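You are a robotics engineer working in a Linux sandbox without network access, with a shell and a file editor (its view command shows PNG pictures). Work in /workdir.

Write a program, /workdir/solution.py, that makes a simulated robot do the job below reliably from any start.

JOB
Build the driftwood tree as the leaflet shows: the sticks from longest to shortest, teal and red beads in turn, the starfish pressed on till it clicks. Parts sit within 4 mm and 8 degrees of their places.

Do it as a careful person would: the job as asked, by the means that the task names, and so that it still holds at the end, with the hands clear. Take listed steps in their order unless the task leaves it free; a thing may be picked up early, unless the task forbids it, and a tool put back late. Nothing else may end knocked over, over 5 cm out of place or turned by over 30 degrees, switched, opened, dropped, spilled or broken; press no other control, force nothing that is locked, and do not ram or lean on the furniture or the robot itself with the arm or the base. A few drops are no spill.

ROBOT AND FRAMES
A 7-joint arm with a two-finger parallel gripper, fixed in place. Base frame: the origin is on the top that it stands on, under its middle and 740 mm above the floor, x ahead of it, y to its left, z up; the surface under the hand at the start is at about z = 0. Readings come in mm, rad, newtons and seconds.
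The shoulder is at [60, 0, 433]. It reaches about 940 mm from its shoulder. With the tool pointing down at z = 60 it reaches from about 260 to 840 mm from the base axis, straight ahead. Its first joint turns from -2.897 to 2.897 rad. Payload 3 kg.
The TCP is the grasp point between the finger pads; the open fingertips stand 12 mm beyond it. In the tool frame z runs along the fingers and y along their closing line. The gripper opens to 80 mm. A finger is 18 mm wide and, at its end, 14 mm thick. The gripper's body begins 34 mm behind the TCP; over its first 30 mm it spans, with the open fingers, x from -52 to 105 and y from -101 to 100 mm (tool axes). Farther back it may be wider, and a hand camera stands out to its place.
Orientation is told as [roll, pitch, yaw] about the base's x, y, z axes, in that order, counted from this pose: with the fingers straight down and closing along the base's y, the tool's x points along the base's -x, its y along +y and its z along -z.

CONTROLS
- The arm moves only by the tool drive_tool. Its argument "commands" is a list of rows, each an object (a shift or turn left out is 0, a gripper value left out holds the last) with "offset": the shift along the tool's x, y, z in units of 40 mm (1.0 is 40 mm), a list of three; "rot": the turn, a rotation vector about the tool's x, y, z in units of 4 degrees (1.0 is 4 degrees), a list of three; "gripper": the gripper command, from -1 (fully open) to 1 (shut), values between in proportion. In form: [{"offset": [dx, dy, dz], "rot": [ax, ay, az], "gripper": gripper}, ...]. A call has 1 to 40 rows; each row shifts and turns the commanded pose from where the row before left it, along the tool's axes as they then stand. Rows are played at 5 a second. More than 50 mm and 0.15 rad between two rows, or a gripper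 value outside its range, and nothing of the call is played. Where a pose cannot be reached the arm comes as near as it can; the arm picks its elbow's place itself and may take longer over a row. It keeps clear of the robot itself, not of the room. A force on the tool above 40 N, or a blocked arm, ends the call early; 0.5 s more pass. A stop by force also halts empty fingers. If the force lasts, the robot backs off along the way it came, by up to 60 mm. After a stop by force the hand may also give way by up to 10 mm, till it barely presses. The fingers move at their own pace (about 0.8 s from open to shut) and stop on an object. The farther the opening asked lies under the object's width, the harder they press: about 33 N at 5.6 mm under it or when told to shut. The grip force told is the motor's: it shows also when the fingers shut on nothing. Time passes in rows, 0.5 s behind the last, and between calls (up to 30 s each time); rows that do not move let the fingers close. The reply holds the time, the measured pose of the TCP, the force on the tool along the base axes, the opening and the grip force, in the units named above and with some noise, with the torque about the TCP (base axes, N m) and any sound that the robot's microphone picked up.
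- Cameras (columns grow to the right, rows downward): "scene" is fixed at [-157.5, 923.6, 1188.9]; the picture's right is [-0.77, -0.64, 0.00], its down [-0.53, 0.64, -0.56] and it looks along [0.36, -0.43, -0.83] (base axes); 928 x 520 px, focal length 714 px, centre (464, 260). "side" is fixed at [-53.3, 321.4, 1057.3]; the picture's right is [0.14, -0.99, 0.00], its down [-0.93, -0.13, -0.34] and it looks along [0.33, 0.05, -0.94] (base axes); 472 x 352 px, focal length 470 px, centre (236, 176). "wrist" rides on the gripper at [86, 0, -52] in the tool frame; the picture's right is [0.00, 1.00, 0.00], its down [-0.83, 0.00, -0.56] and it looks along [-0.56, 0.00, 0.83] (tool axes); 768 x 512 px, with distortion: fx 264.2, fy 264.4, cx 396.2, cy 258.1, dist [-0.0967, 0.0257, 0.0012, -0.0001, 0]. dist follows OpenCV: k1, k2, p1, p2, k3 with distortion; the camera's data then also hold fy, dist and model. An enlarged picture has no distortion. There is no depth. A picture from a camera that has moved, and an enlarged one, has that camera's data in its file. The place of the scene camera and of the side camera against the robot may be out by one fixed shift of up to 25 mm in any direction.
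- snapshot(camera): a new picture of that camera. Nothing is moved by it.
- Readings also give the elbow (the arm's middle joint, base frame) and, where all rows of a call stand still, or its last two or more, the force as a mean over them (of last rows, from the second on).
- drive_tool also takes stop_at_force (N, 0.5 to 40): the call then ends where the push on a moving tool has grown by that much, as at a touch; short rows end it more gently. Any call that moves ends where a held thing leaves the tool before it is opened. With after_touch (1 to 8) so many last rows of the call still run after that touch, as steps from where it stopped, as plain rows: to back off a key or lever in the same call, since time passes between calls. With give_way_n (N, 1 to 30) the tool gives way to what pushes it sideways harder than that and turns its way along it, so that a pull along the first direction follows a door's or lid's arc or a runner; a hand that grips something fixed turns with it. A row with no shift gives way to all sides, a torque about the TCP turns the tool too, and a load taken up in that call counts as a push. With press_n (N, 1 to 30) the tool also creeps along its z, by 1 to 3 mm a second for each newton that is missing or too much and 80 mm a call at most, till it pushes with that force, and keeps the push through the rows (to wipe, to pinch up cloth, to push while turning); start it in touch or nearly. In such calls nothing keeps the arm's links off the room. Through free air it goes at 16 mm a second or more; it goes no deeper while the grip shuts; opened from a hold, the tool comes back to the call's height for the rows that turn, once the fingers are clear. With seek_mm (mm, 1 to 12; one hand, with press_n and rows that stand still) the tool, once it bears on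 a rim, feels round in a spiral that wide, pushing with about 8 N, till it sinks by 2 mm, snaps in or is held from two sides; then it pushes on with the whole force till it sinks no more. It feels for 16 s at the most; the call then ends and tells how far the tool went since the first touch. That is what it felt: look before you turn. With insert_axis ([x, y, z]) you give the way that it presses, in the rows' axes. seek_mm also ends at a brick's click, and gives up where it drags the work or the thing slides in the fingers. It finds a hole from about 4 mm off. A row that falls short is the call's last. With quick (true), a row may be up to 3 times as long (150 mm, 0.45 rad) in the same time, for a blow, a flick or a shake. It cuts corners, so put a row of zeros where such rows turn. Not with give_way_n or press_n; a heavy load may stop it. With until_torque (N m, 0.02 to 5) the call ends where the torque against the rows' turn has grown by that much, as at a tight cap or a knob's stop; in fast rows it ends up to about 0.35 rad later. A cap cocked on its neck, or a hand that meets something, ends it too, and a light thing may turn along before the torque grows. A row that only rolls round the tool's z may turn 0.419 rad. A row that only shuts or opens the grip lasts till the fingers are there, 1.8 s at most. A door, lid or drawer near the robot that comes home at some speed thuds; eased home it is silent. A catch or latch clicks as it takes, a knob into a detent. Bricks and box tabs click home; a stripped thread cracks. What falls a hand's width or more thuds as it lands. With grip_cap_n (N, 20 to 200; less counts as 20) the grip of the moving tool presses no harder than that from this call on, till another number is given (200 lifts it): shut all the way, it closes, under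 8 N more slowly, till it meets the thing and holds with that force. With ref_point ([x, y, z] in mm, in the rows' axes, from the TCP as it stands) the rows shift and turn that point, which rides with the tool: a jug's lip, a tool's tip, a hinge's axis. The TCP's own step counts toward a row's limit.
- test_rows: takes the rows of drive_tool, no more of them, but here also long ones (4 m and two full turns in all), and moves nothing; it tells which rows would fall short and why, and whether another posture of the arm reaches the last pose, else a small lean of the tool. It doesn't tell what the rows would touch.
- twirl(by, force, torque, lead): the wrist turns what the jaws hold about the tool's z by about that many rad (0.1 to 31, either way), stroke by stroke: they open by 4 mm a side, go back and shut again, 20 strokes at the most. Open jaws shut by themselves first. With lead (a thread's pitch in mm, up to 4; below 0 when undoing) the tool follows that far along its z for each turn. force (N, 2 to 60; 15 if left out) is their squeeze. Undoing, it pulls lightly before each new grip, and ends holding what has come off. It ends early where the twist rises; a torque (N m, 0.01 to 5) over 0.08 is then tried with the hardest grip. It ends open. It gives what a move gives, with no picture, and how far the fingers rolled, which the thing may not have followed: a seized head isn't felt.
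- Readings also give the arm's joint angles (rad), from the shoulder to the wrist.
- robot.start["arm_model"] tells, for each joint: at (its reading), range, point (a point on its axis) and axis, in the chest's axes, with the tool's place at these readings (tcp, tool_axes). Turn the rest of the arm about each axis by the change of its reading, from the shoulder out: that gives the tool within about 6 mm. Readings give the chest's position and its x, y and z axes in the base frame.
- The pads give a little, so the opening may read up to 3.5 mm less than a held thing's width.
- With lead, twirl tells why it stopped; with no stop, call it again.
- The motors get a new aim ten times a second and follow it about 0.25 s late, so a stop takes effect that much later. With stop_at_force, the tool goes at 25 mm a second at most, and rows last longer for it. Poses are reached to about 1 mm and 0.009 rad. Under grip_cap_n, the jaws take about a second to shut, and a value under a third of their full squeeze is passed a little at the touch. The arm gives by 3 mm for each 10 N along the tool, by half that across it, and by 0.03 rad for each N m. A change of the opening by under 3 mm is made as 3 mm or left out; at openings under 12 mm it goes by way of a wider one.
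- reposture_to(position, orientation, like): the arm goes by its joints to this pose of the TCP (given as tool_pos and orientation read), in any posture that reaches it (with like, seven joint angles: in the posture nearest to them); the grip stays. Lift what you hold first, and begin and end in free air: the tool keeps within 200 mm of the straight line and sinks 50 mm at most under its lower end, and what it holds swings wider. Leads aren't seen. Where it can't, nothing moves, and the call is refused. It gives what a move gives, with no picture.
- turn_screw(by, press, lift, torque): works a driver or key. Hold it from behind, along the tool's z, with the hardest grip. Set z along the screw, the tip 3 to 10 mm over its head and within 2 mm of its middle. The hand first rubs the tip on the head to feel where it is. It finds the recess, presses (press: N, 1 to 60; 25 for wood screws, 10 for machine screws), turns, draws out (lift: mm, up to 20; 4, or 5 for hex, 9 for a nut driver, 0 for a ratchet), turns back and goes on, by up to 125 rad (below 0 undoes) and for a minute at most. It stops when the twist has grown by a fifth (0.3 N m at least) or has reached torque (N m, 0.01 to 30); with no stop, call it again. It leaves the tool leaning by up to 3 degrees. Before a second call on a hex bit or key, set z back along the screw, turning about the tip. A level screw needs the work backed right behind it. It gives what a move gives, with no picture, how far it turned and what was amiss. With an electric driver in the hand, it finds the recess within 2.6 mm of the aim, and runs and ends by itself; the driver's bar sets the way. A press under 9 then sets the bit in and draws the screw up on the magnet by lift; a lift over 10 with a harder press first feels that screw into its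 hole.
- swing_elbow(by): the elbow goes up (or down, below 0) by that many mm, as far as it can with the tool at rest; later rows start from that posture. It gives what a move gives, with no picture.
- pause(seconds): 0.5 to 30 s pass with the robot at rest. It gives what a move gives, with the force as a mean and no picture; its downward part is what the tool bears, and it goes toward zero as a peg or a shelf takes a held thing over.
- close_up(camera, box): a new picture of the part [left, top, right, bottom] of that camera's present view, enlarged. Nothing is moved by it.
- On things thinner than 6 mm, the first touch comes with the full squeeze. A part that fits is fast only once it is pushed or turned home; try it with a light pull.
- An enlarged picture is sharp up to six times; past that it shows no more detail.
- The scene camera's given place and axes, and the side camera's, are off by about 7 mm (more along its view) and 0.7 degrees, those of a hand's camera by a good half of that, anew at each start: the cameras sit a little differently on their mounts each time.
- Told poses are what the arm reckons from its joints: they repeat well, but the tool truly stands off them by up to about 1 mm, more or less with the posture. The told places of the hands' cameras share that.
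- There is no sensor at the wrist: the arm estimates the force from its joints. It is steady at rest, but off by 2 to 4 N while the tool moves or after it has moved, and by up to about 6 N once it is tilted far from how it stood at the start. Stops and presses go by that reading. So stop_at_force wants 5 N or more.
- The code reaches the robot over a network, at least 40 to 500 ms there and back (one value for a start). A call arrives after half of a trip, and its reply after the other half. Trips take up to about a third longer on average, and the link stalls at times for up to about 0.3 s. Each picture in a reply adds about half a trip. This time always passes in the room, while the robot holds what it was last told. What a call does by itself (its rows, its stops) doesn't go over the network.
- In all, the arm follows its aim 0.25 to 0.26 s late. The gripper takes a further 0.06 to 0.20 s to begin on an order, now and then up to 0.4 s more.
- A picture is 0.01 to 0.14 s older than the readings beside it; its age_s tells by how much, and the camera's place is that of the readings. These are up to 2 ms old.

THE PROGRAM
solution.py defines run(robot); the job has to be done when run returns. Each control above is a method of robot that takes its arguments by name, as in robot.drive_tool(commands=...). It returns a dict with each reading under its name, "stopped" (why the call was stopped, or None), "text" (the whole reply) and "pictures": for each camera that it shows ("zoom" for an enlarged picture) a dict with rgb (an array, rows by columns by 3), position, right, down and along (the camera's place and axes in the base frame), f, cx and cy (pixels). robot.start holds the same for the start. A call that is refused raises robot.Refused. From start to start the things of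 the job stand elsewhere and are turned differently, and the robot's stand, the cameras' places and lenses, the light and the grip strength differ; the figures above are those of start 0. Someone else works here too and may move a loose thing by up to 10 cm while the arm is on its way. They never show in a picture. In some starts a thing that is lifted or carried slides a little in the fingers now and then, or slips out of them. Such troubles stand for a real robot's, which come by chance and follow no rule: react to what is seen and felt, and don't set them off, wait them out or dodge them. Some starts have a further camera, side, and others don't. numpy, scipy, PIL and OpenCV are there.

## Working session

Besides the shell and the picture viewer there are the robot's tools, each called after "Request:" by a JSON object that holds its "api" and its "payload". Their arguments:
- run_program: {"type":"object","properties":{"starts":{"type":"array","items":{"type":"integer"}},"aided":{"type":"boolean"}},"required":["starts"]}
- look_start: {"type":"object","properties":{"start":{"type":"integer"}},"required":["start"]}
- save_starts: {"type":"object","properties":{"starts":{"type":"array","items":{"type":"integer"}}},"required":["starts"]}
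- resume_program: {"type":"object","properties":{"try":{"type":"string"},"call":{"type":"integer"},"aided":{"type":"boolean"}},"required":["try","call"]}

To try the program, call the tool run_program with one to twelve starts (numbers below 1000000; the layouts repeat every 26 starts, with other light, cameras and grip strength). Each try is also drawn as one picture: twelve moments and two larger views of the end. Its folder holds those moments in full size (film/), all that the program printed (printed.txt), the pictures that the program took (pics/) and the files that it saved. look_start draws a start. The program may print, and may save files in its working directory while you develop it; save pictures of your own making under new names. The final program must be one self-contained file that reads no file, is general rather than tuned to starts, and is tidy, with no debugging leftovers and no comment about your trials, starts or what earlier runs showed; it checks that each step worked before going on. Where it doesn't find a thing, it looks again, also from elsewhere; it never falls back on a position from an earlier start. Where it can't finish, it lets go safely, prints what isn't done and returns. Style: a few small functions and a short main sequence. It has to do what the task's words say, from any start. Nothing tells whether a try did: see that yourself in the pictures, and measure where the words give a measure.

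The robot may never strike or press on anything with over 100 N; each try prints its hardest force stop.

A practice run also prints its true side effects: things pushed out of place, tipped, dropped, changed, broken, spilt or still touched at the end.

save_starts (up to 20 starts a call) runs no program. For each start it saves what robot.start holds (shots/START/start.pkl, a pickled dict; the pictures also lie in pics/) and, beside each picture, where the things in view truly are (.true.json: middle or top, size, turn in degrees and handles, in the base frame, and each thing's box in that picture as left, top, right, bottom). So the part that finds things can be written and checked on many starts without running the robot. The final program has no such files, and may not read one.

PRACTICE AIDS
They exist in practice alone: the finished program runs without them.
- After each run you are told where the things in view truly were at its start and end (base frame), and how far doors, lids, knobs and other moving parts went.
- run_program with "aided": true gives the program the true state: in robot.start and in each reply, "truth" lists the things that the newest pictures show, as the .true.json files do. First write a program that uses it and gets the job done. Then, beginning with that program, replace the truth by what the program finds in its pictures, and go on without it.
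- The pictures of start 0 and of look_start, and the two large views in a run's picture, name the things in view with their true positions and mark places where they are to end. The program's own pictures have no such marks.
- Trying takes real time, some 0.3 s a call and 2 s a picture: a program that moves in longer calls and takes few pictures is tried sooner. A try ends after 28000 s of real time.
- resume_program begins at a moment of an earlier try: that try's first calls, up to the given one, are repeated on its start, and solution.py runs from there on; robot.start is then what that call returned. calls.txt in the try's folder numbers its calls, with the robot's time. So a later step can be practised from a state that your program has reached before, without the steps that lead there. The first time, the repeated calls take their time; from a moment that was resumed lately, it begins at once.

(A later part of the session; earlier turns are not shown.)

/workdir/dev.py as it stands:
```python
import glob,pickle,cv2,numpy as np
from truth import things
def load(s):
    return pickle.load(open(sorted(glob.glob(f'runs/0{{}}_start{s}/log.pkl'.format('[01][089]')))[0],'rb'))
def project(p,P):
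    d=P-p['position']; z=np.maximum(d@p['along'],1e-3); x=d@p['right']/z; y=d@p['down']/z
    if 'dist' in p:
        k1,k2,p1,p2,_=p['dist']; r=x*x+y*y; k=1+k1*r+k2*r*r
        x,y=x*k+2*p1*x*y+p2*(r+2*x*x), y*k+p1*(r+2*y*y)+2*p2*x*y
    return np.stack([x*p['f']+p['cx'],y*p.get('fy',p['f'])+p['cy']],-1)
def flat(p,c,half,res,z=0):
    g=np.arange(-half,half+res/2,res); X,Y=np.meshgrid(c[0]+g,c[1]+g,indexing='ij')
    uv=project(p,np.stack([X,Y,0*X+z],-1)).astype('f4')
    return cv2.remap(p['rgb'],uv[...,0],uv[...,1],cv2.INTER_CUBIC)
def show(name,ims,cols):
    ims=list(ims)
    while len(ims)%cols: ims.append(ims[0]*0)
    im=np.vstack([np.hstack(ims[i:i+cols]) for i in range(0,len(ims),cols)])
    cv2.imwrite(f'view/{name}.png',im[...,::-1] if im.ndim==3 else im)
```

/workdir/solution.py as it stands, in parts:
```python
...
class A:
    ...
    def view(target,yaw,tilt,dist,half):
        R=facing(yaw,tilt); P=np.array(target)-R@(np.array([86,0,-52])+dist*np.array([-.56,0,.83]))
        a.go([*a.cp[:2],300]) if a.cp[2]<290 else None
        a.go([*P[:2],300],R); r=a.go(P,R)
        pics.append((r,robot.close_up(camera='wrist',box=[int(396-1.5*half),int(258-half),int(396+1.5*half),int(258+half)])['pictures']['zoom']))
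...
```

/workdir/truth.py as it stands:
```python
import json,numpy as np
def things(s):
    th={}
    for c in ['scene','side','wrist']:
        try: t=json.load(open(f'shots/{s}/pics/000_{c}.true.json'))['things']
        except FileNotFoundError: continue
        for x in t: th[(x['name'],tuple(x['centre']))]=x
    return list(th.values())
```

View /workdir/view/m.png

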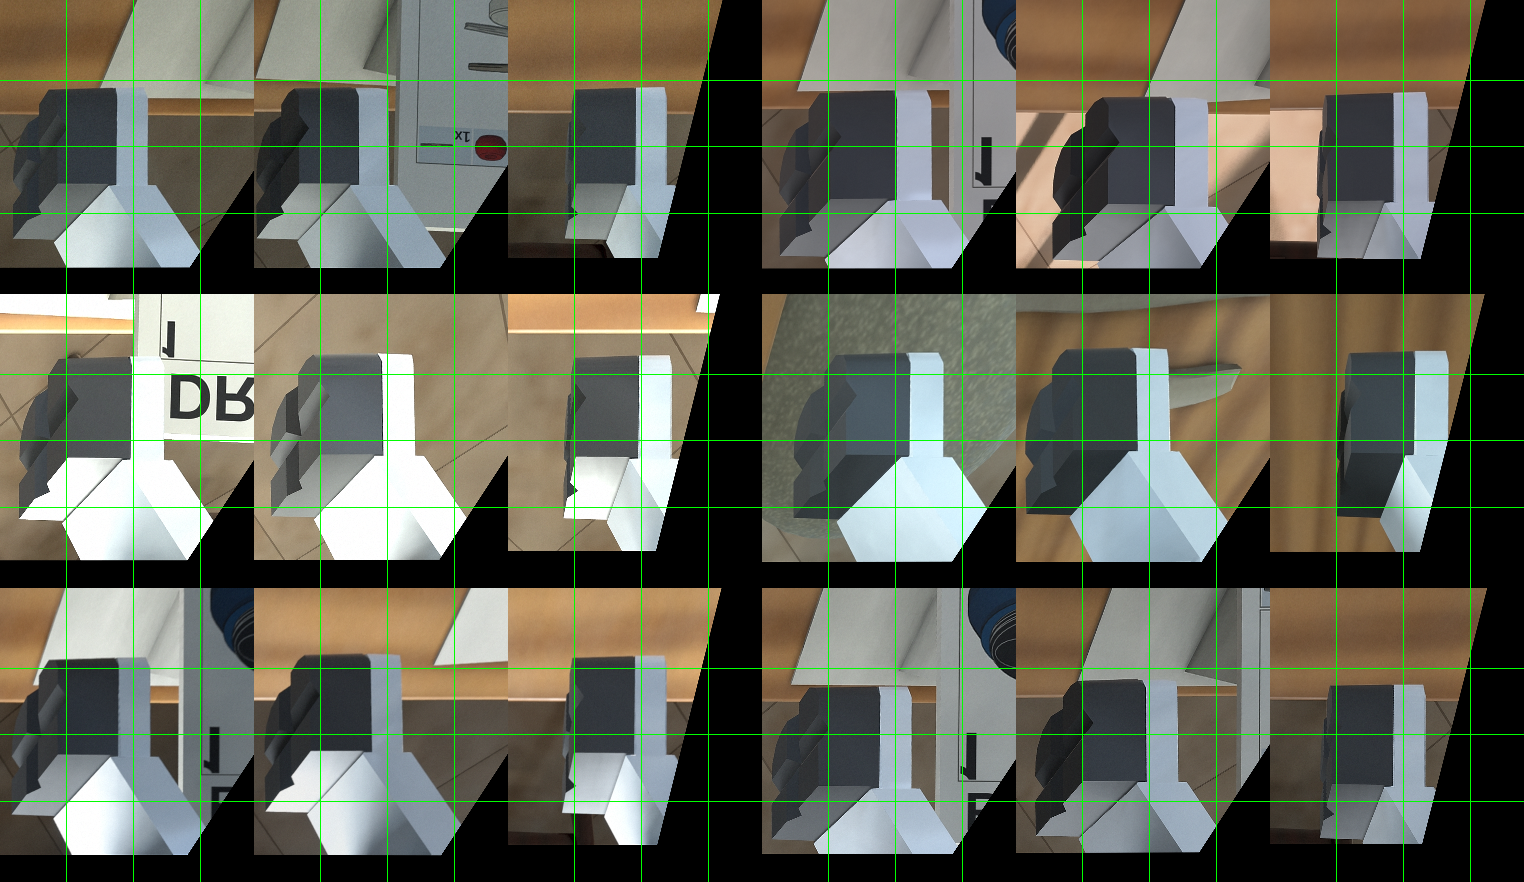

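View /workdir/view/m2.png

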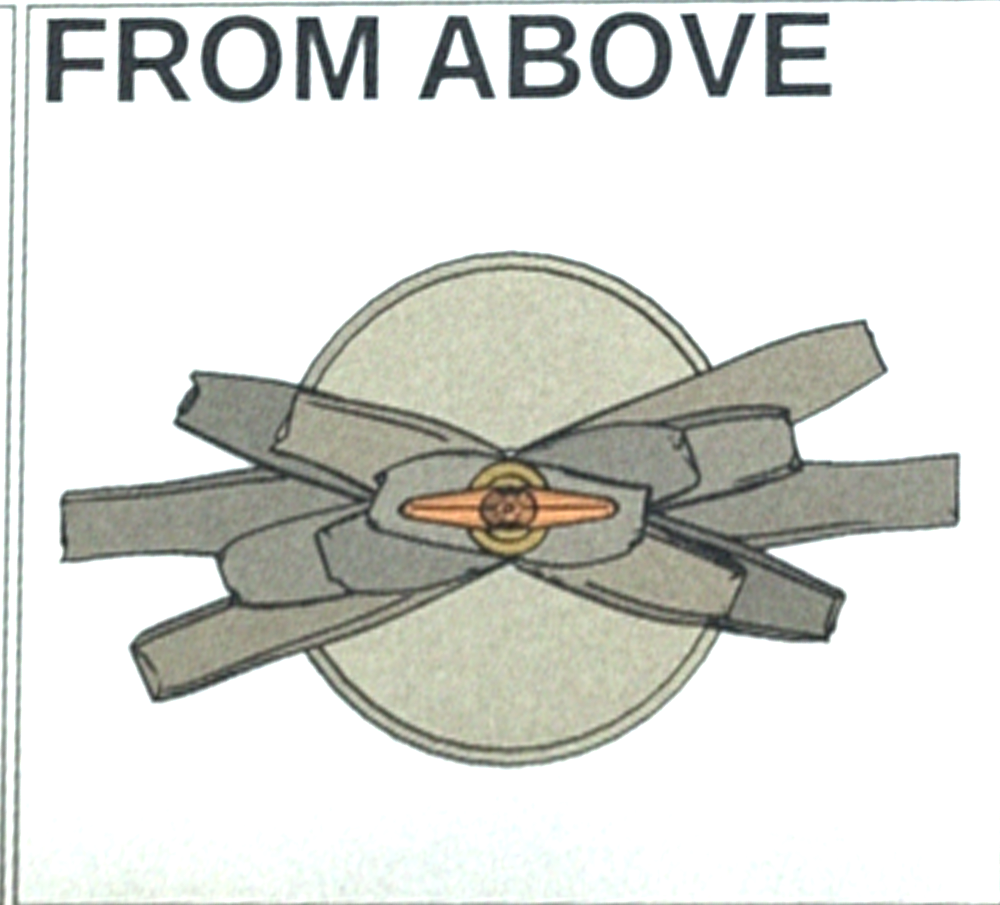

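```bash
cd /workdir; mkdir -p src
cat > src/a_head.py <<'EOF'
"""Builds the driftwood tree: trunk, sticks and beads in turn, starfish on top.

Lengths are in mm and angles in degrees, joint angles aside. A pose is a pair
(position, rotation matrix) in the base frame.
"""
from dataclasses import dataclass, replace
from itertools import product

import cv2
import numpy as np
from scipy import ndimage
from scipy.optimize import least_squares, minimize
from scipy.spatial.transform import Rotation

# The kit, in the leaflet's order; FAN holds the sticks' angles as seen from above.
LENGTHS = (258, 228, 198, 168, 138, 108, 78)
FAN = dict(zip(LENGTHS, (2, 23, -18, 13, -20, 15, -3)))
BEADS = ("teal", "red") * 3 + ("teal",)
HEIGHT = {"stand": 35.0, "trunk": 28.0, "stick": 15.0, "teal": 13.2, "red": 13.2}
WIDTH = {"stand": 140.0, "trunk": 31.0, "stick": 28.0, "teal": 22.0, "red": 22.0}
HOLE_RADIUS, ROD_RADIUS, ROD_TOP = 4.0, 3.0, 275.0

UP = np.array([0.0, 0.0, 1.0])
DOWN = np.diag([-1.0, 1.0, -1.0])
SHOULDER = np.array([60.0, 0.0, 433.0])
LENS = (np.array([87.0, 0.0, -53.0]), np.array([[0, -0.8269, -0.5624], [1, 0, 0], [0, -0.5624, 0.8269]]))


class Trouble(Exception):
    """A step did not work."""


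@dataclass(eq=False)
class Part:
    """A thing on the table; a starfish is placed by its middle and points along yaw."""
    kind: str
    xy: np.ndarray
    yaw: float = 0.0
    length: float = 0.0
    upright: bool = True


# ---------------------------------------------------------------- geometry

def turn(axis, degrees):
    return Rotation.from_euler(axis, degrees, degrees=True).as_matrix()


def facing(yaw, tilt):
    """A tool orientation; a positive tilt raises the camera's side of the hand."""
    return turn("z", yaw) @ DOWN @ turn("y", tilt)


def heading(degrees):
    return np.stack([np.cos(np.radians(degrees)), np.sin(np.radians(degrees))], -1)


def bearing(vector):
    return np.degrees(np.arctan2(vector[..., 1], vector[..., 0]))


def wrap(degrees, period=360):
    return (degrees + period / 2) % period - period / 2


def at_height(xy, z):
    return np.concatenate([xy, np.broadcast_to(z, xy.shape[:-1])[..., None]], -1)


def norm(vectors):
    return np.linalg.norm(vectors, axis=-1)


def square(middle, half, step):
    """A grid of points around the middle."""
    ticks = np.arange(-half, half + step / 2, step)
    return middle + np.stack(np.meshgrid(ticks, ticks, indexing="ij"), -1)


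EOF
cat > src/b_view.py <<'EOF'
# ---------------------------------------------------------------- pictures

class View:
    """A wrist picture; mount is the camera's shift and turn against its told place."""

    def __init__(self, picture, gap, mount):
        self.picture, self.gap = picture, gap
        self.told = np.array(picture["position"]), np.stack([picture[k] for k in ("right", "down", "along")], 1)
        rot = Rotation.from_matrix(self.told[1] @ LENS[1].T).as_matrix()
        self.tool = self.told[0] - rot @ LENS[0], rot
        self.log = np.log(picture["rgb"].astype(np.float32) + 6)
        self.remount(mount)

    def remount(self, mount):
        self.eye = self.told[0] + self.told[1] @ mount[:3]
        self.axes = self.told[1] @ Rotation.from_rotvec(mount[3:], degrees=True).as_matrix()

    def project(self, points):
        p, local = self.picture, (points - self.eye) @ self.axes
        x, y = np.clip(np.moveaxis(local[..., :2] / np.maximum(local[..., 2:], 1), -1, 0), -3, 3)
        k1, k2, p1, p2, k3 = p.get("dist", np.zeros(5))
        r = x * x + y * y
        k = 1 + r * (k1 + r * (k2 + r * k3))
        x, y = x * k + 2 * p1 * x * y + p2 * (r + 2 * x * x), y * k + 2 * p2 * x * y + p1 * (r + 2 * y * y)
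        return np.stack([x * p["f"] + p["cx"], y * p.get("fy", p["f"]) + p["cy"]], -1) - 0.5

    def sample(self, points, image=None):
        """The logarithmic colours, or the values of another image, at these points."""
        image = self.log if image is None else image
        uv = self.project(points).astype(np.float32).reshape(-1, points.shape[-2], 2)
        values = [cv2.remap(image, uv[k:k + 30000], None, cv2.INTER_LINEAR, borderMode=cv2.BORDER_REPLICATE)
                  for k in range(0, len(uv), 30000)]
        return np.concatenate(values).reshape(points.shape[:-1] + image.shape[2:])

    def sees(self, points):
        """Whether the points lie in the picture and are not hidden by the hand."""
        uv = self.project(points)
        seen = ((uv > 1) & (uv < np.array(self.log.shape[1::-1]) - 2)).all(-1)
        eye, rays = (self.eye - self.tool[0]) @ self.tool[1], (points - self.eye) @ self.tool[1]
        for face in (10, 0, -10):
            hit = eye + rays * ((face - eye[0]) / np.minimum(rays[..., :1], -1e-3))
            out, z = np.abs(hit[..., 1]) - self.gap / 2, hit[..., 2]
            seen &= (z > -31) & ~((z < 16) & (out > -4) & (out < 20 + 0.7 * np.maximum(-z, 0)))
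        return seen

    def onto(self, points, z):
        """Where the rays through the points meet the height z."""
        rays = points - self.eye
        return (self.eye + rays * ((z - self.eye[2]) / rays[..., 2])[..., None])[..., :2]


def tint(colours):
    """Red against green and green against blue, whatever the brightness."""
    return colours[..., :2] - colours[..., 1:]


class Plan:
    """A view laid flat on the table, with each spot's tint against that of the wood."""
    STEP, LEVEL = 1.5, 14.0

    def __init__(self, view, middle, half):
        self.view, self.xy = view, square(middle, half, self.STEP)
        points = at_height(self.xy, self.LEVEL)
        self.seen = view.sees(points) & (norm(self.xy - view.eye[:2]) < 1.35 * view.eye[2])
        self.log = view.sample(points)
        tints = cv2.GaussianBlur(tint(self.log), (0, 0), 0.8)
        warmth = tints.sum(-1)
        warm = self.seen & (warmth > np.percentile(warmth[self.seen], 90) - 0.25)
        wood = np.median(tints[warm], 0)
        near = (self.seen & (norm(tints - wood) < 0.2)).astype(np.float32)[..., None]
        spread = cv2.blur(np.dstack([(tints - wood) * near, near]), (81, 81))
        self.tint = tints - wood - spread[..., :2] / (spread[..., 2:] + 0.02)
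        self.wood = self.seen & (norm(self.tint) < 0.19)

    def at(self, layer, xy):
        index = np.clip(np.rint((xy - self.xy[0, 0]) / self.STEP).astype(int), 0, len(self.xy) - 1)
        return layer[index[..., 0], index[..., 1]]


EOF
cat > build.sh <<'EOF'
cat src/[a-z]_*.py > solution.py
EOF
cat >> dev.py <<'EOF'
def code(upto='z'):
    ns={'__name__':'__main__'}
    src=''.join(open(f).read() for f in sorted(glob.glob('src/[a-z]_*.py')) if f[4]<=upto)
    open('cur.py','w').write(src)
    import importlib,cur; importlib.reload(cur); return cur
EOF
python3 - <<'EOF'
from dev import *
S=code(); ims=[]
for s,k in ((15,1),(15,2),(3,1),(7,2),(4,1),(17,3)):
    pics,_=load(s); v=S.View(pics[k][1],80,np.zeros(6)); p=S.Plan(v,v.eye[:2],450)
    t=np.dstack([p.tint[...,0]*200+128,p.tint[...,1]*200+128,p.wood*120+40])*p.seen[...,None]
    ims.append(np.clip(t,0,255).astype('u1'))
    T=things(s)
    for nm in ('stick','trunk','teal','red','stand'):
        v_=[p.at(p.tint,np.array(x['centre'][:2])+S.heading(np.arange(0,360,45))*7).mean(0) for x in T if nm in x['name'] and p.at(p.seen,np.array(x['centre'][:2]))]
        if v_: print(nm,np.round(np.median(v_,0),2),end=' ')
    print()
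show('m',ims,3)
EOF
```

```text
stick [-0.25 -0.29] trunk [-0.06 -0.15] teal [-0.74 -0.32] red [ 0.44 -0.15] stand [-0.22 -0.22] 
stick [-0.2  -0.22] trunk [-0.11 -0.21] teal [-0.64 -0.3 ] red [ 0.55 -0.17] stand [-0.2 -0.2] 
stick [-0.24 -0.24] trunk [-0.11 -0.19] teal [-0.67 -0.26] red [ 0.51 -0.14] stand [-0.19 -0.18] 
stick [-0.25 -0.27] trunk [-0.11 -0.17] teal [-0.74 -0.33] red [ 0.42 -0.14] stand [-0.19 -0.19] 
stick [-0.23 -0.24] trunk [-0.14 -0.21] teal [-0.62 -0.26] red [ 0.43 -0.1 ] stand [-0.2  -0.22] 
stick [-0.18 -0.13] trunk [-0.09 -0.18] teal [-0.8  -0.32] red [ 0.5  -0.23] stand [-0.19 -0.2 ] 
```

View /workdir/view/m.png

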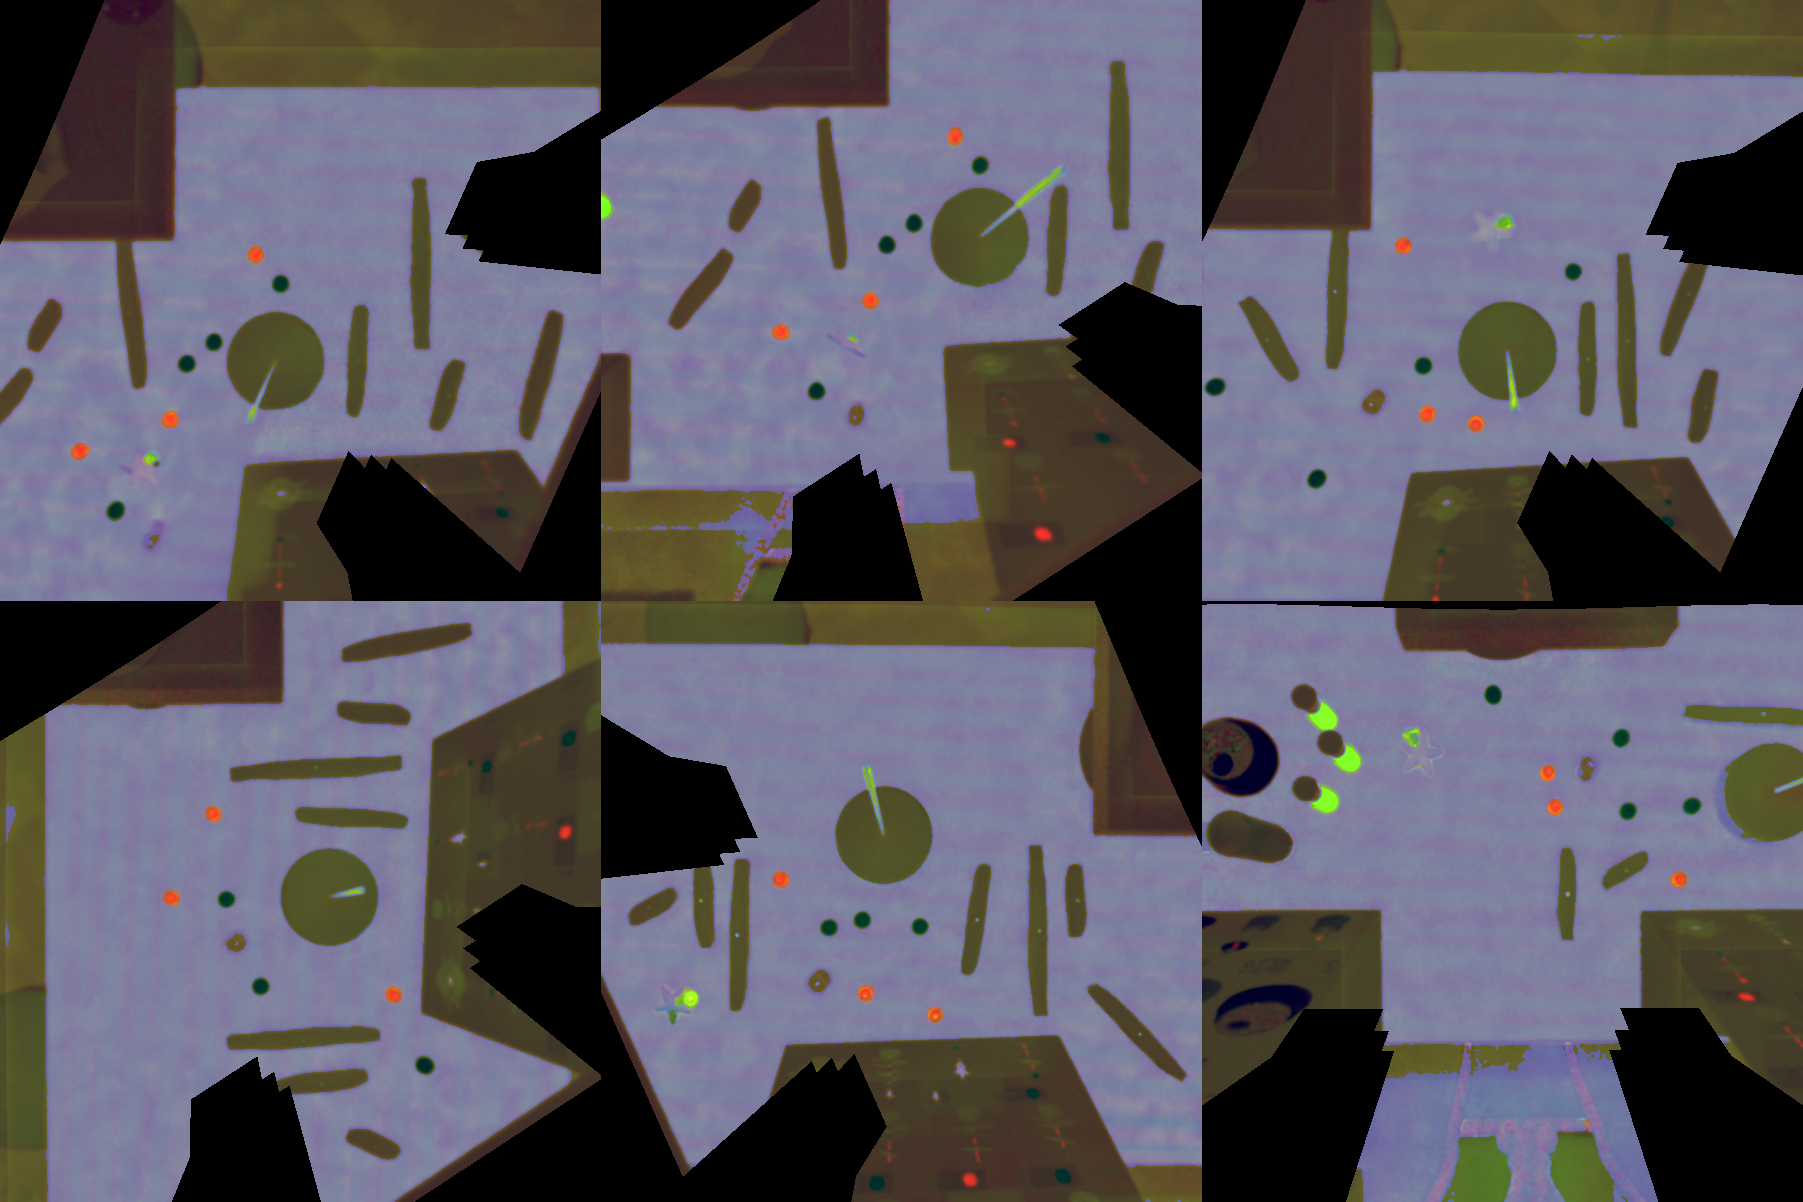

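```bash
cd /workdir && ls && cat build.sh && cat src/a_head.py src/b_view.py
```

```text
build.sh
cur.py
dev.py
kin.py
lib0.py
mont.py
pics
rect.py
runs
shots
solution.py
src
start0
topview.py
truth.py
view
cat src/[a-z]_*.py > solution.py
"""Builds the driftwood tree: trunk, sticks and beads in turn, starfish on top.

Lengths are in mm and angles in degrees, joint angles aside. A pose is a pair
(position, rotation matrix) in the base frame.
"""
from dataclasses import dataclass, replace
from itertools import product

import cv2
import numpy as np
from scipy import ndimage
from scipy.optimize import least_squares, minimize
from scipy.spatial.transform import Rotation

# The kit, in the leaflet's order; FAN holds the sticks' angles as seen from above.
LENGTHS = (258, 228, 198, 168, 138, 108, 78)
FAN = dict(zip(LENGTHS, (2, 23, -18, 13, -20, 15, -3)))
BEADS = ("teal", "red") * 3 + ("teal",)
HEIGHT = {"stand": 35.0, "trunk": 28.0, "stick": 15.0, "teal": 13.2, "red": 13.2}
WIDTH = {"stand": 140.0, "trunk": 31.0, "stick": 28.0, "teal": 22.0, "red": 22.0}
HOLE_RADIUS, ROD_RADIUS, ROD_TOP = 4.0, 3.0, 275.0

UP = np.array([0.0, 0.0, 1.0])
DOWN = np.diag([-1.0, 1.0, -1.0])
SHOULDER = np.array([60.0, 0.0, 433.0])
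LENS = (np.array([87.0, 0.0, -53.0]), np.array([[0, -0.8269, -0.5624], [1, 0, 0], [0, -0.5624, 0.8269]]))


class Trouble(Exception):
    """A step did not work."""


@dataclass(eq=False)
class Part:
    """A thing on the table; a starfish is placed by its middle and points along yaw."""
    kind: str
    xy: np.ndarray
    yaw: float = 0.0
    length: float = 0.0
    upright: bool = True


# ---------------------------------------------------------------- geometry

def turn(axis, degrees):
    return Rotation.from_euler(axis, degrees, degrees=True).as_matrix()


def facing(yaw, tilt):
    """A tool orientation; a positive tilt raises the camera's side of the hand."""
    return turn("z", yaw) @ DOWN @ turn("y", tilt)


def heading(degrees):
    return np.stack([np.cos(np.radians(degrees)), np.sin(np.radians(degrees))], -1)


def bearing(vector):
    return np.degrees(np.arctan2(vector[..., 1], vector[..., 0]))


def wrap(degrees, period=360):
    return (degrees + period / 2) % period - period / 2


def at_height(xy, z):
    return np.concatenate([xy, np.broadcast_to(z, xy.shape[:-1])[..., None]], -1)


def norm(vectors):
    return np.linalg.norm(vectors, axis=-1)


def square(middle, half, step):
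    """A grid of points around the middle."""
    ticks = np.arange(-half, half + step / 2, step)
    return middle + np.stack(np.meshgrid(ticks, ticks, indexing="ij"), -1)


# ---------------------------------------------------------------- pictures

class View:
    """A wrist picture; mount is the camera's shift and turn against its told place."""

    def __init__(self, picture, gap, mount):
        self.picture, self.gap = picture, gap
        self.told = np.array(picture["position"]), np.stack([picture[k] for k in ("right", "down", "along")], 1)
        rot = Rotation.from_matrix(self.told[1] @ LENS[1].T).as_matrix()
        self.tool = self.told[0] - rot @ LENS[0], rot
        self.log = np.log(picture["rgb"].astype(np.float32) + 6)
        self.remount(mount)

    def remount(self, mount):
        self.eye = self.told[0] + self.told[1] @ mount[:3]
        self.axes = self.told[1] @ Rotation.from_rotvec(mount[3:], degrees=True).as_matrix()

    def project(self, points):
        p, local = self.picture, (points - self.eye) @ self.axes
        x, y = np.clip(np.moveaxis(local[..., :2] / np.maximum(local[..., 2:], 1), -1, 0), -3, 3)
        k1, k2, p1, p2, k3 = p.get("dist", np.zeros(5))
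        r = x * x + y * y
        x, y = x * k + 2 * p1 * x * y + p2 * (r + 2 * x * x), y * k + 2 * p2 * x * y + p1 * (r + 2 * y * y)
        return np.stack([x * p["f"] + p["cx"], y * p.get("fy", p["f"]) + p["cy"]], -1) - 0.5

    def sample(self, points, image=None):
        """The logarithmic colours, or the values of another image, at these points."""
        image = self.log if image is None else image
        uv = self.project(points).astype(np.float32).reshape(-1, points.shape[-2], 2)
        values = [cv2.remap(image, uv[k:k + 30000], None, cv2.INTER_LINEAR, borderMode=cv2.BORDER_REPLICATE)
                  for k in range(0, len(uv), 30000)]
        return np.concatenate(values).reshape(points.shape[:-1] + image.shape[2:])

    def sees(self, points):
        """Whether the points lie in the picture and are not hidden by the hand."""
        uv = self.project(points)
        seen = ((uv > 1) & (uv < np.array(self.log.shape[1::-1]) - 2)).all(-1)
        eye, rays = (self.eye - self.tool[0]) @ self.tool[1], (points - self.eye) @ self.tool[1]
        for face in (10, 0, -10):
            hit = eye + rays * ((face - eye[0]) / np.minimum(rays[..., :1], -1e-3))
            out, z = np.abs(hit[..., 1]) - self.gap / 2, hit[..., 2]
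            seen &= (z > -31) & ~((z < 16) & (out > -4) & (out < 20 + 0.7 * np.maximum(-z, 0)))
        return seen

    def onto(self, points, z):
        """Where the rays through the points meet the height z."""
        rays = points - self.eye
        return (self.eye + rays * ((z - self.eye[2]) / rays[..., 2])[..., None])[..., :2]


def tint(colours):
    """Red against green and green against blue, whatever the brightness."""
    return colours[..., :2] - colours[..., 1:]


class Plan:
    """A view laid flat on the table, with each spot's tint against that of the wood."""
    STEP, LEVEL = 1.5, 14.0

    def __init__(self, view, middle, half):
        self.view, self.xy = view, square(middle, half, self.STEP)
        points = at_height(self.xy, self.LEVEL)
        self.seen = view.sees(points) & (norm(self.xy - view.eye[:2]) < 1.35 * view.eye[2])
        self.log = view.sample(points)
        tints = cv2.GaussianBlur(tint(self.log), (0, 0), 0.8)
        warmth = tints.sum(-1)
        warm = self.seen & (warmth > np.percentile(warmth[self.seen], 90) - 0.25)
        wood = np.median(tints[warm], 0)
        near = (self.seen & (norm(tints - wood) < 0.2)).astype(np.float32)[..., None]
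        spread = cv2.blur(np.dstack([(tints - wood) * near, near]), (81, 81))
        self.tint = tints - wood - spread[..., :2] / (spread[..., 2:] + 0.02)
        self.wood = self.seen & (norm(self.tint) < 0.19)

    def at(self, layer, xy):
        index = np.clip(np.rint((xy - self.xy[0, 0]) / self.STEP).astype(int), 0, len(self.xy) - 1)
        return layer[index[..., 0], index[..., 1]]
```

```bash
cd /workdir && cat dev.py kin.py lib0.py truth.py mont.py; cat solution.py | head -150; ls runs
```

```text
import glob,pickle,cv2,numpy as np
from truth import things
def load(s):
    return pickle.load(open(sorted(glob.glob(f'runs/0{{}}_start{s}/log.pkl'.format('[01][089]')))[0],'rb'))
def project(p,P):
    d=P-p['position']; z=np.maximum(d@p['along'],1e-3); x=d@p['right']/z; y=d@p['down']/z
    if 'dist' in p:
        k1,k2,p1,p2,_=p['dist']; r=x*x+y*y; k=1+k1*r+k2*r*r
        x,y=x*k+2*p1*x*y+p2*(r+2*x*x), y*k+p1*(r+2*y*y)+2*p2*x*y
    return np.stack([x*p['f']+p['cx'],y*p.get('fy',p['f'])+p['cy']],-1)
def flat(p,c,half,res,z=0):
    g=np.arange(-half,half+res/2,res); X,Y=np.meshgrid(c[0]+g,c[1]+g,indexing='ij')
    uv=project(p,np.stack([X,Y,0*X+z],-1)).astype('f4')
    return cv2.remap(p['rgb'],uv[...,0],uv[...,1],cv2.INTER_CUBIC)
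def show(name,ims,cols):
    ims=list(ims)
    while len(ims)%cols: ims.append(ims[0]*0)
    im=np.vstack([np.hstack(ims[i:i+cols]) for i in range(0,len(ims),cols)])
    cv2.imwrite(f'view/{name}.png',im[...,::-1] if im.ndim==3 else im)
def code(upto='z'):
    ns={'__name__':'__main__'}
    src=''.join(open(f).read() for f in sorted(glob.glob('src/[a-z]_*.py')) if f[4]<=upto)
    open('cur.py','w').write(src)
    import importlib,cur; importlib.reload(cur); return cur
import numpy as np
from scipy.spatial.transform import Rotation as Rot
DOWN = np.diag([-1.0, 1.0, -1.0])
def turn(axis, degrees):
    return Rot.from_euler(axis, degrees, degrees=True).as_matrix()
def facing(yaw, tilt):
    return turn("z", yaw) @ DOWN @ turn("y", tilt)
class Chain:
    def __init__(self, start):
        m = start["arm_model"]
        self.at = np.array(m["at"]); self.low, self.high = np.array(m["range"]).T
        self.points = np.array(m["point"]) + start["chest position"]
        self.axes = np.array(m["axis"]); self.axes /= np.linalg.norm(self.axes, axis=1)[:, None]
        self.tcp = np.array(m["tcp"]) + start["chest position"]
        self.tool = Rot.from_matrix(np.array(m["tool_axes"]).T).as_matrix()
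        self.skew = np.cross(np.eye(3), self.axes[:, None, :])
    def forward(self, q):
        R, t = np.tile(np.eye(3), (len(q), 1, 1)), np.zeros((len(q), 3))
        points, axes = [], []
        for K, point, axis, a in zip(self.skew, self.points, self.axes, (q - self.at).T[..., None, None]):
            points.append(R @ point + t); axes.append(R @ axis)
            R = R @ (np.eye(3) + np.sin(a) * K + (1 - np.cos(a)) * (K @ K))
            t = points[-1] - R @ point
        return R @ self.tcp + t, R @ self.tool, np.stack(points, 1), np.stack(axes, 1)
    def inverse(self, pos, rot, q, rounds=40, tidy=0.2):
        for k in range(rounds):
            p, R, points, axes = self.forward(q)
            err = np.hstack([(pos - p) / 300, Rot.from_matrix(rot @ R.transpose(0, 2, 1)).as_rotvec()])
            J = np.concatenate([np.cross(axes, p[:, None] - points) / 300, axes], 2).transpose(0, 2, 1)
            inv = J.transpose(0, 2, 1) @ np.linalg.inv(J @ J.transpose(0, 2, 1) + 2e-3 * np.eye(6))
            pull = np.maximum(self.low + 0.4 - q, 0) - np.maximum(q - self.high + 0.4, 0)
            pull[:, 2] -= 0.3 * q[:, 2]
            pull *= tidy * (k < rounds - 6)
            dq = pull + (inv @ (err - (J @ pull[..., None])[..., 0])[..., None])[..., 0]
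            q = np.clip(q + dq / np.maximum(1, np.abs(dq).max(1, keepdims=True) / 0.4), self.low + 0.06, self.high - 0.06)
        return q, np.linalg.norm(err, axis=1) < 3e-3
import numpy as np, time
from scipy.spatial.transform import Rotation as Rot
DOWN=np.diag([-1.,1,-1])
def ori(yaw,tilt=0):
    return Rot.from_euler('z',yaw,degrees=True).as_matrix()@DOWN@Rot.from_euler('y',tilt,degrees=True).as_matrix()
def mkrows(p0,R0,p,R,step=40,ang=0.12):
    p=np.array(p,float); rv=Rot.from_matrix(R0.T@R).as_rotvec()
    n=max(1,int(np.ceil(max(np.linalg.norm(p-p0)/step,np.linalg.norm(rv)/ang))))
    out=[]
    for i in range(n):
        Ri=R0@Rot.from_rotvec(rv*i/n).as_matrix()
        out.append({'offset':list(Ri.T@(p-p0)/n/40),'rot':list(np.degrees(rv)/n/4)})
    return out
class A:
    def __init__(s,robot):
        s.r=robot; s.upd(robot.start); s.cp,s.cR=s.p,s.R
    def upd(s,r):
        s.last=r
        s.p=np.array(r['tool_pos'],float); s.R=Rot.from_euler('xyz',r['orientation']).as_matrix()@DOWN
        return r
    def go(s,p,R=None,step=40,g=None,**k):
        R=s.cR if R is None else R
        rows=mkrows(s.cp,s.cR,p,R,step)
        if g is not None: rows[0]['gripper']=1-g/40
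        t=time.time()
        while rows:
            r=s.upd(s.r.drive_tool(commands=rows[:40],**k)); rows=rows[40:]
            if r['stopped']: break
        s.cp,s.cR=(s.p,s.R) if r['stopped'] else (np.array(p,float),R)
        print('go',np.round(p,1),'->',np.round(s.p-p,1),'rot err',np.round(np.degrees(Rot.from_matrix(s.R.T@R).as_rotvec()),2),r['wrist_force'],r['finger_gap'],r['stopped'],r['joint angles'],r['clock'],r.get('heard'))
        return r
    def grip(s,g,**k):
        r=s.upd(s.r.drive_tool(commands=[{'gripper':1-g/40}],**k)); print('grip',r['finger_gap'],r['grip_force'],r.get('heard')); return r
    def test(s,poses):
        rows=[];p,R=s.cp,s.cR
        for q,Q in poses:
            rows+=mkrows(p,R,q,Q,4000,2); p,R=np.array(q,float),Q
        return s.r.test_rows(commands=rows)['text']
import json,numpy as np
def things(s):
    th={}
    for c in ['scene','side','wrist']:
        try: t=json.load(open(f'shots/{s}/pics/000_{c}.true.json'))['things']
        except FileNotFoundError: continue
        for x in t: th[(x['name'],tuple(x['centre']))]=x
    return list(th.values())
import sys,cv2,numpy as np
# usage: mont.py out cols width files...
out,cols,w=sys.argv[1],int(sys.argv[2]),int(sys.argv[3])
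ims=[]
for f in sys.argv[4:]:
    im=cv2.imread(f); h=int(w*2/3); s=min(w/im.shape[1],h/im.shape[0])
    im=cv2.resize(im,None,fx=s,fy=s,interpolation=cv2.INTER_AREA if s<1 else cv2.INTER_CUBIC)
    c=np.zeros((h,w,3),np.uint8); c[:im.shape[0],:im.shape[1]]=im[:h,:w]
    cv2.putText(c,'/'.join(f.split('/')[-3::2])[:-4],(4,16),0,0.5,(0,255,255),1); ims.append(c)
while len(ims)%cols: ims.append(ims[0]*0)
cv2.imwrite(out,np.vstack([np.hstack(ims[i:i+cols]) for i in range(0,len(ims),cols)]))
import numpy as np
from scipy.spatial.transform import Rotation as Rot
DOWN = np.diag([-1.0, 1.0, -1.0])
def turn(axis, degrees):
    return Rot.from_euler(axis, degrees, degrees=True).as_matrix()
def facing(yaw, tilt):
    return turn("z", yaw) @ DOWN @ turn("y", tilt)
class Chain:
    def __init__(self, start):
        m = start["arm_model"]
        self.at = np.array(m["at"]); self.low, self.high = np.array(m["range"]).T
        self.points = np.array(m["point"]) + start["chest position"]
        self.axes = np.array(m["axis"]); self.axes /= np.linalg.norm(self.axes, axis=1)[:, None]
        self.tcp = np.array(m["tcp"]) + start["chest position"]
        self.tool = Rot.from_matrix(np.array(m["tool_axes"]).T).as_matrix()
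        self.skew = np.cross(np.eye(3), self.axes[:, None, :])
    def forward(self, q):
        R, t = np.tile(np.eye(3), (len(q), 1, 1)), np.zeros((len(q), 3))
        points, axes = [], []
        for K, point, axis, a in zip(self.skew, self.points, self.axes, (q - self.at).T[..., None, None]):
            points.append(R @ point + t); axes.append(R @ axis)
            R = R @ (np.eye(3) + np.sin(a) * K + (1 - np.cos(a)) * (K @ K))
            t = points[-1] - R @ point
        return R @ self.tcp + t, R @ self.tool, np.stack(points, 1), np.stack(axes, 1)
    def inverse(self, pos, rot, q, rounds=40, tidy=0.2):
        for k in range(rounds):
            p, R, points, axes = self.forward(q)
            err = np.hstack([(pos - p) / 300, Rot.from_matrix(rot @ R.transpose(0, 2, 1)).as_rotvec()])
            J = np.concatenate([np.cross(axes, p[:, None] - points) / 300, axes], 2).transpose(0, 2, 1)
            inv = J.transpose(0, 2, 1) @ np.linalg.inv(J @ J.transpose(0, 2, 1) + 2e-3 * np.eye(6))
            pull = np.maximum(self.low + 0.4 - q, 0) - np.maximum(q - self.high + 0.4, 0)
            pull[:, 2] -= 0.3 * q[:, 2]
            pull *= tidy * (k < rounds - 6)
            dq = pull + (inv @ (err - (J @ pull[..., None])[..., 0])[..., None])[..., 0]
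            q = np.clip(q + dq / np.maximum(1, np.abs(dq).max(1, keepdims=True) / 0.4), self.low + 0.06, self.high - 0.06)
        return q, np.linalg.norm(err, axis=1) < 3e-3
import numpy as np, time
from scipy.spatial.transform import Rotation as Rot
DOWN=np.diag([-1.,1,-1])
def ori(yaw,tilt=0):
    return Rot.from_euler('z',yaw,degrees=True).as_matrix()@DOWN@Rot.from_euler('y',tilt,degrees=True).as_matrix()
def mkrows(p0,R0,p,R,step=40,ang=0.12):
    p=np.array(p,float); rv=Rot.from_matrix(R0.T@R).as_rotvec()
    n=max(1,int(np.ceil(max(np.linalg.norm(p-p0)/step,np.linalg.norm(rv)/ang))))
    out=[]
    for i in range(n):
        Ri=R0@Rot.from_rotvec(rv*i/n).as_matrix()
        out.append({'offset':list(Ri.T@(p-p0)/n/40),'rot':list(np.degrees(rv)/n/4)})
    return out
class A:
    def __init__(s,robot):
        s.r=robot; s.upd(robot.start); s.cp,s.cR=s.p,s.R
    def upd(s,r):
        s.last=r
        s.p=np.array(r['tool_pos'],float); s.R=Rot.from_euler('xyz',r['orientation']).as_matrix()@DOWN
        return r
    def go(s,p,R=None,step=40,g=None,**k):
        R=s.cR if R is None else R
        rows=mkrows(s.cp,s.cR,p,R,step)
        if g is not None: rows[0]['gripper']=1-g/40
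        t=time.time()
        while rows:
            r=s.upd(s.r.drive_tool(commands=rows[:40],**k)); rows=rows[40:]
            if r['stopped']: break
        s.cp,s.cR=(s.p,s.R) if r['stopped'] else (np.array(p,float),R)
        r['stopped'] and print('go',np.round(p,1),'->',np.round(s.p-p,1),'rot err',np.round(np.degrees(Rot.from_matrix(s.R.T@R).as_rotvec()),2),r['wrist_force'],r['finger_gap'],r['stopped'],r['joint angles'],r['clock'],r.get('heard'))
        return r
    def grip(s,g,**k):
        r=s.upd(s.r.drive_tool(commands=[{'gripper':1-g/40}],**k)); print('grip',r['finger_gap'],r['grip_force'],r.get('heard')); return r
    def test(s,poses):
        rows=[];p,R=s.cp,s.cR
        for q,Q in poses:
            rows+=mkrows(p,R,q,Q,4000,2); p,R=np.array(q,float),Q
        return s.r.test_rows(commands=rows)['text']
import pickle
def run(robot):
    a=A(robot); c=Chain(robot.start); pics=[]
    a.go([*a.p[:2],400])
    def view(target,yaw,tilt,dist,half):
        R=facing(yaw,tilt); P=np.array(target)-R@(np.array([86,0,-52])+dist*np.array([-.56,0,.83]))
        a.go([*a.cp[:2],300]) if a.cp[2]<290 else None
        a.go([*P[:2],300],R); r=a.go(P,R)
        pics.append((r,robot.close_up(camera='wrist',box=[int(396-1.5*half),int(258-half),int(396+1.5*half),int(258+half)])['pictures']['zoom']))
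    if abs(a.p[0]-483)<3:
        a.go([420,0,400],facing(0,0))
        view([250,-145,8],0,34,190,70); view([250,-145,8],0,70,190,70); view([330,-140,8],0,34,190,190)
        view([505,195,50],0,0,230,80); view([490,170,0],0,34,260,200)
        a.go([*a.cp[:2],400]); a.go([250,330,400],facing(0,0)); a.go([310,330,300],facing(0,0))
        pics.append((a.last,robot.close_up(camera='wrist',box=[336,270,456,350])['pictures']['zoom']))
    else:
        a.go([420,100,400],facing(0,0))
        view([480,140,35],0,34,230,70); view([480,140,35],-30,-10,230,70); view([480,140,35],50,-10,230,70)
    pickle.dump(pics,open('log.pkl','wb'))
003_start0
004_start0
005_start0
006_start0
007_start0
008_start0
008_start15
008_start17
008_start3
008_start4
008_start7
009_start0
009_start15
```

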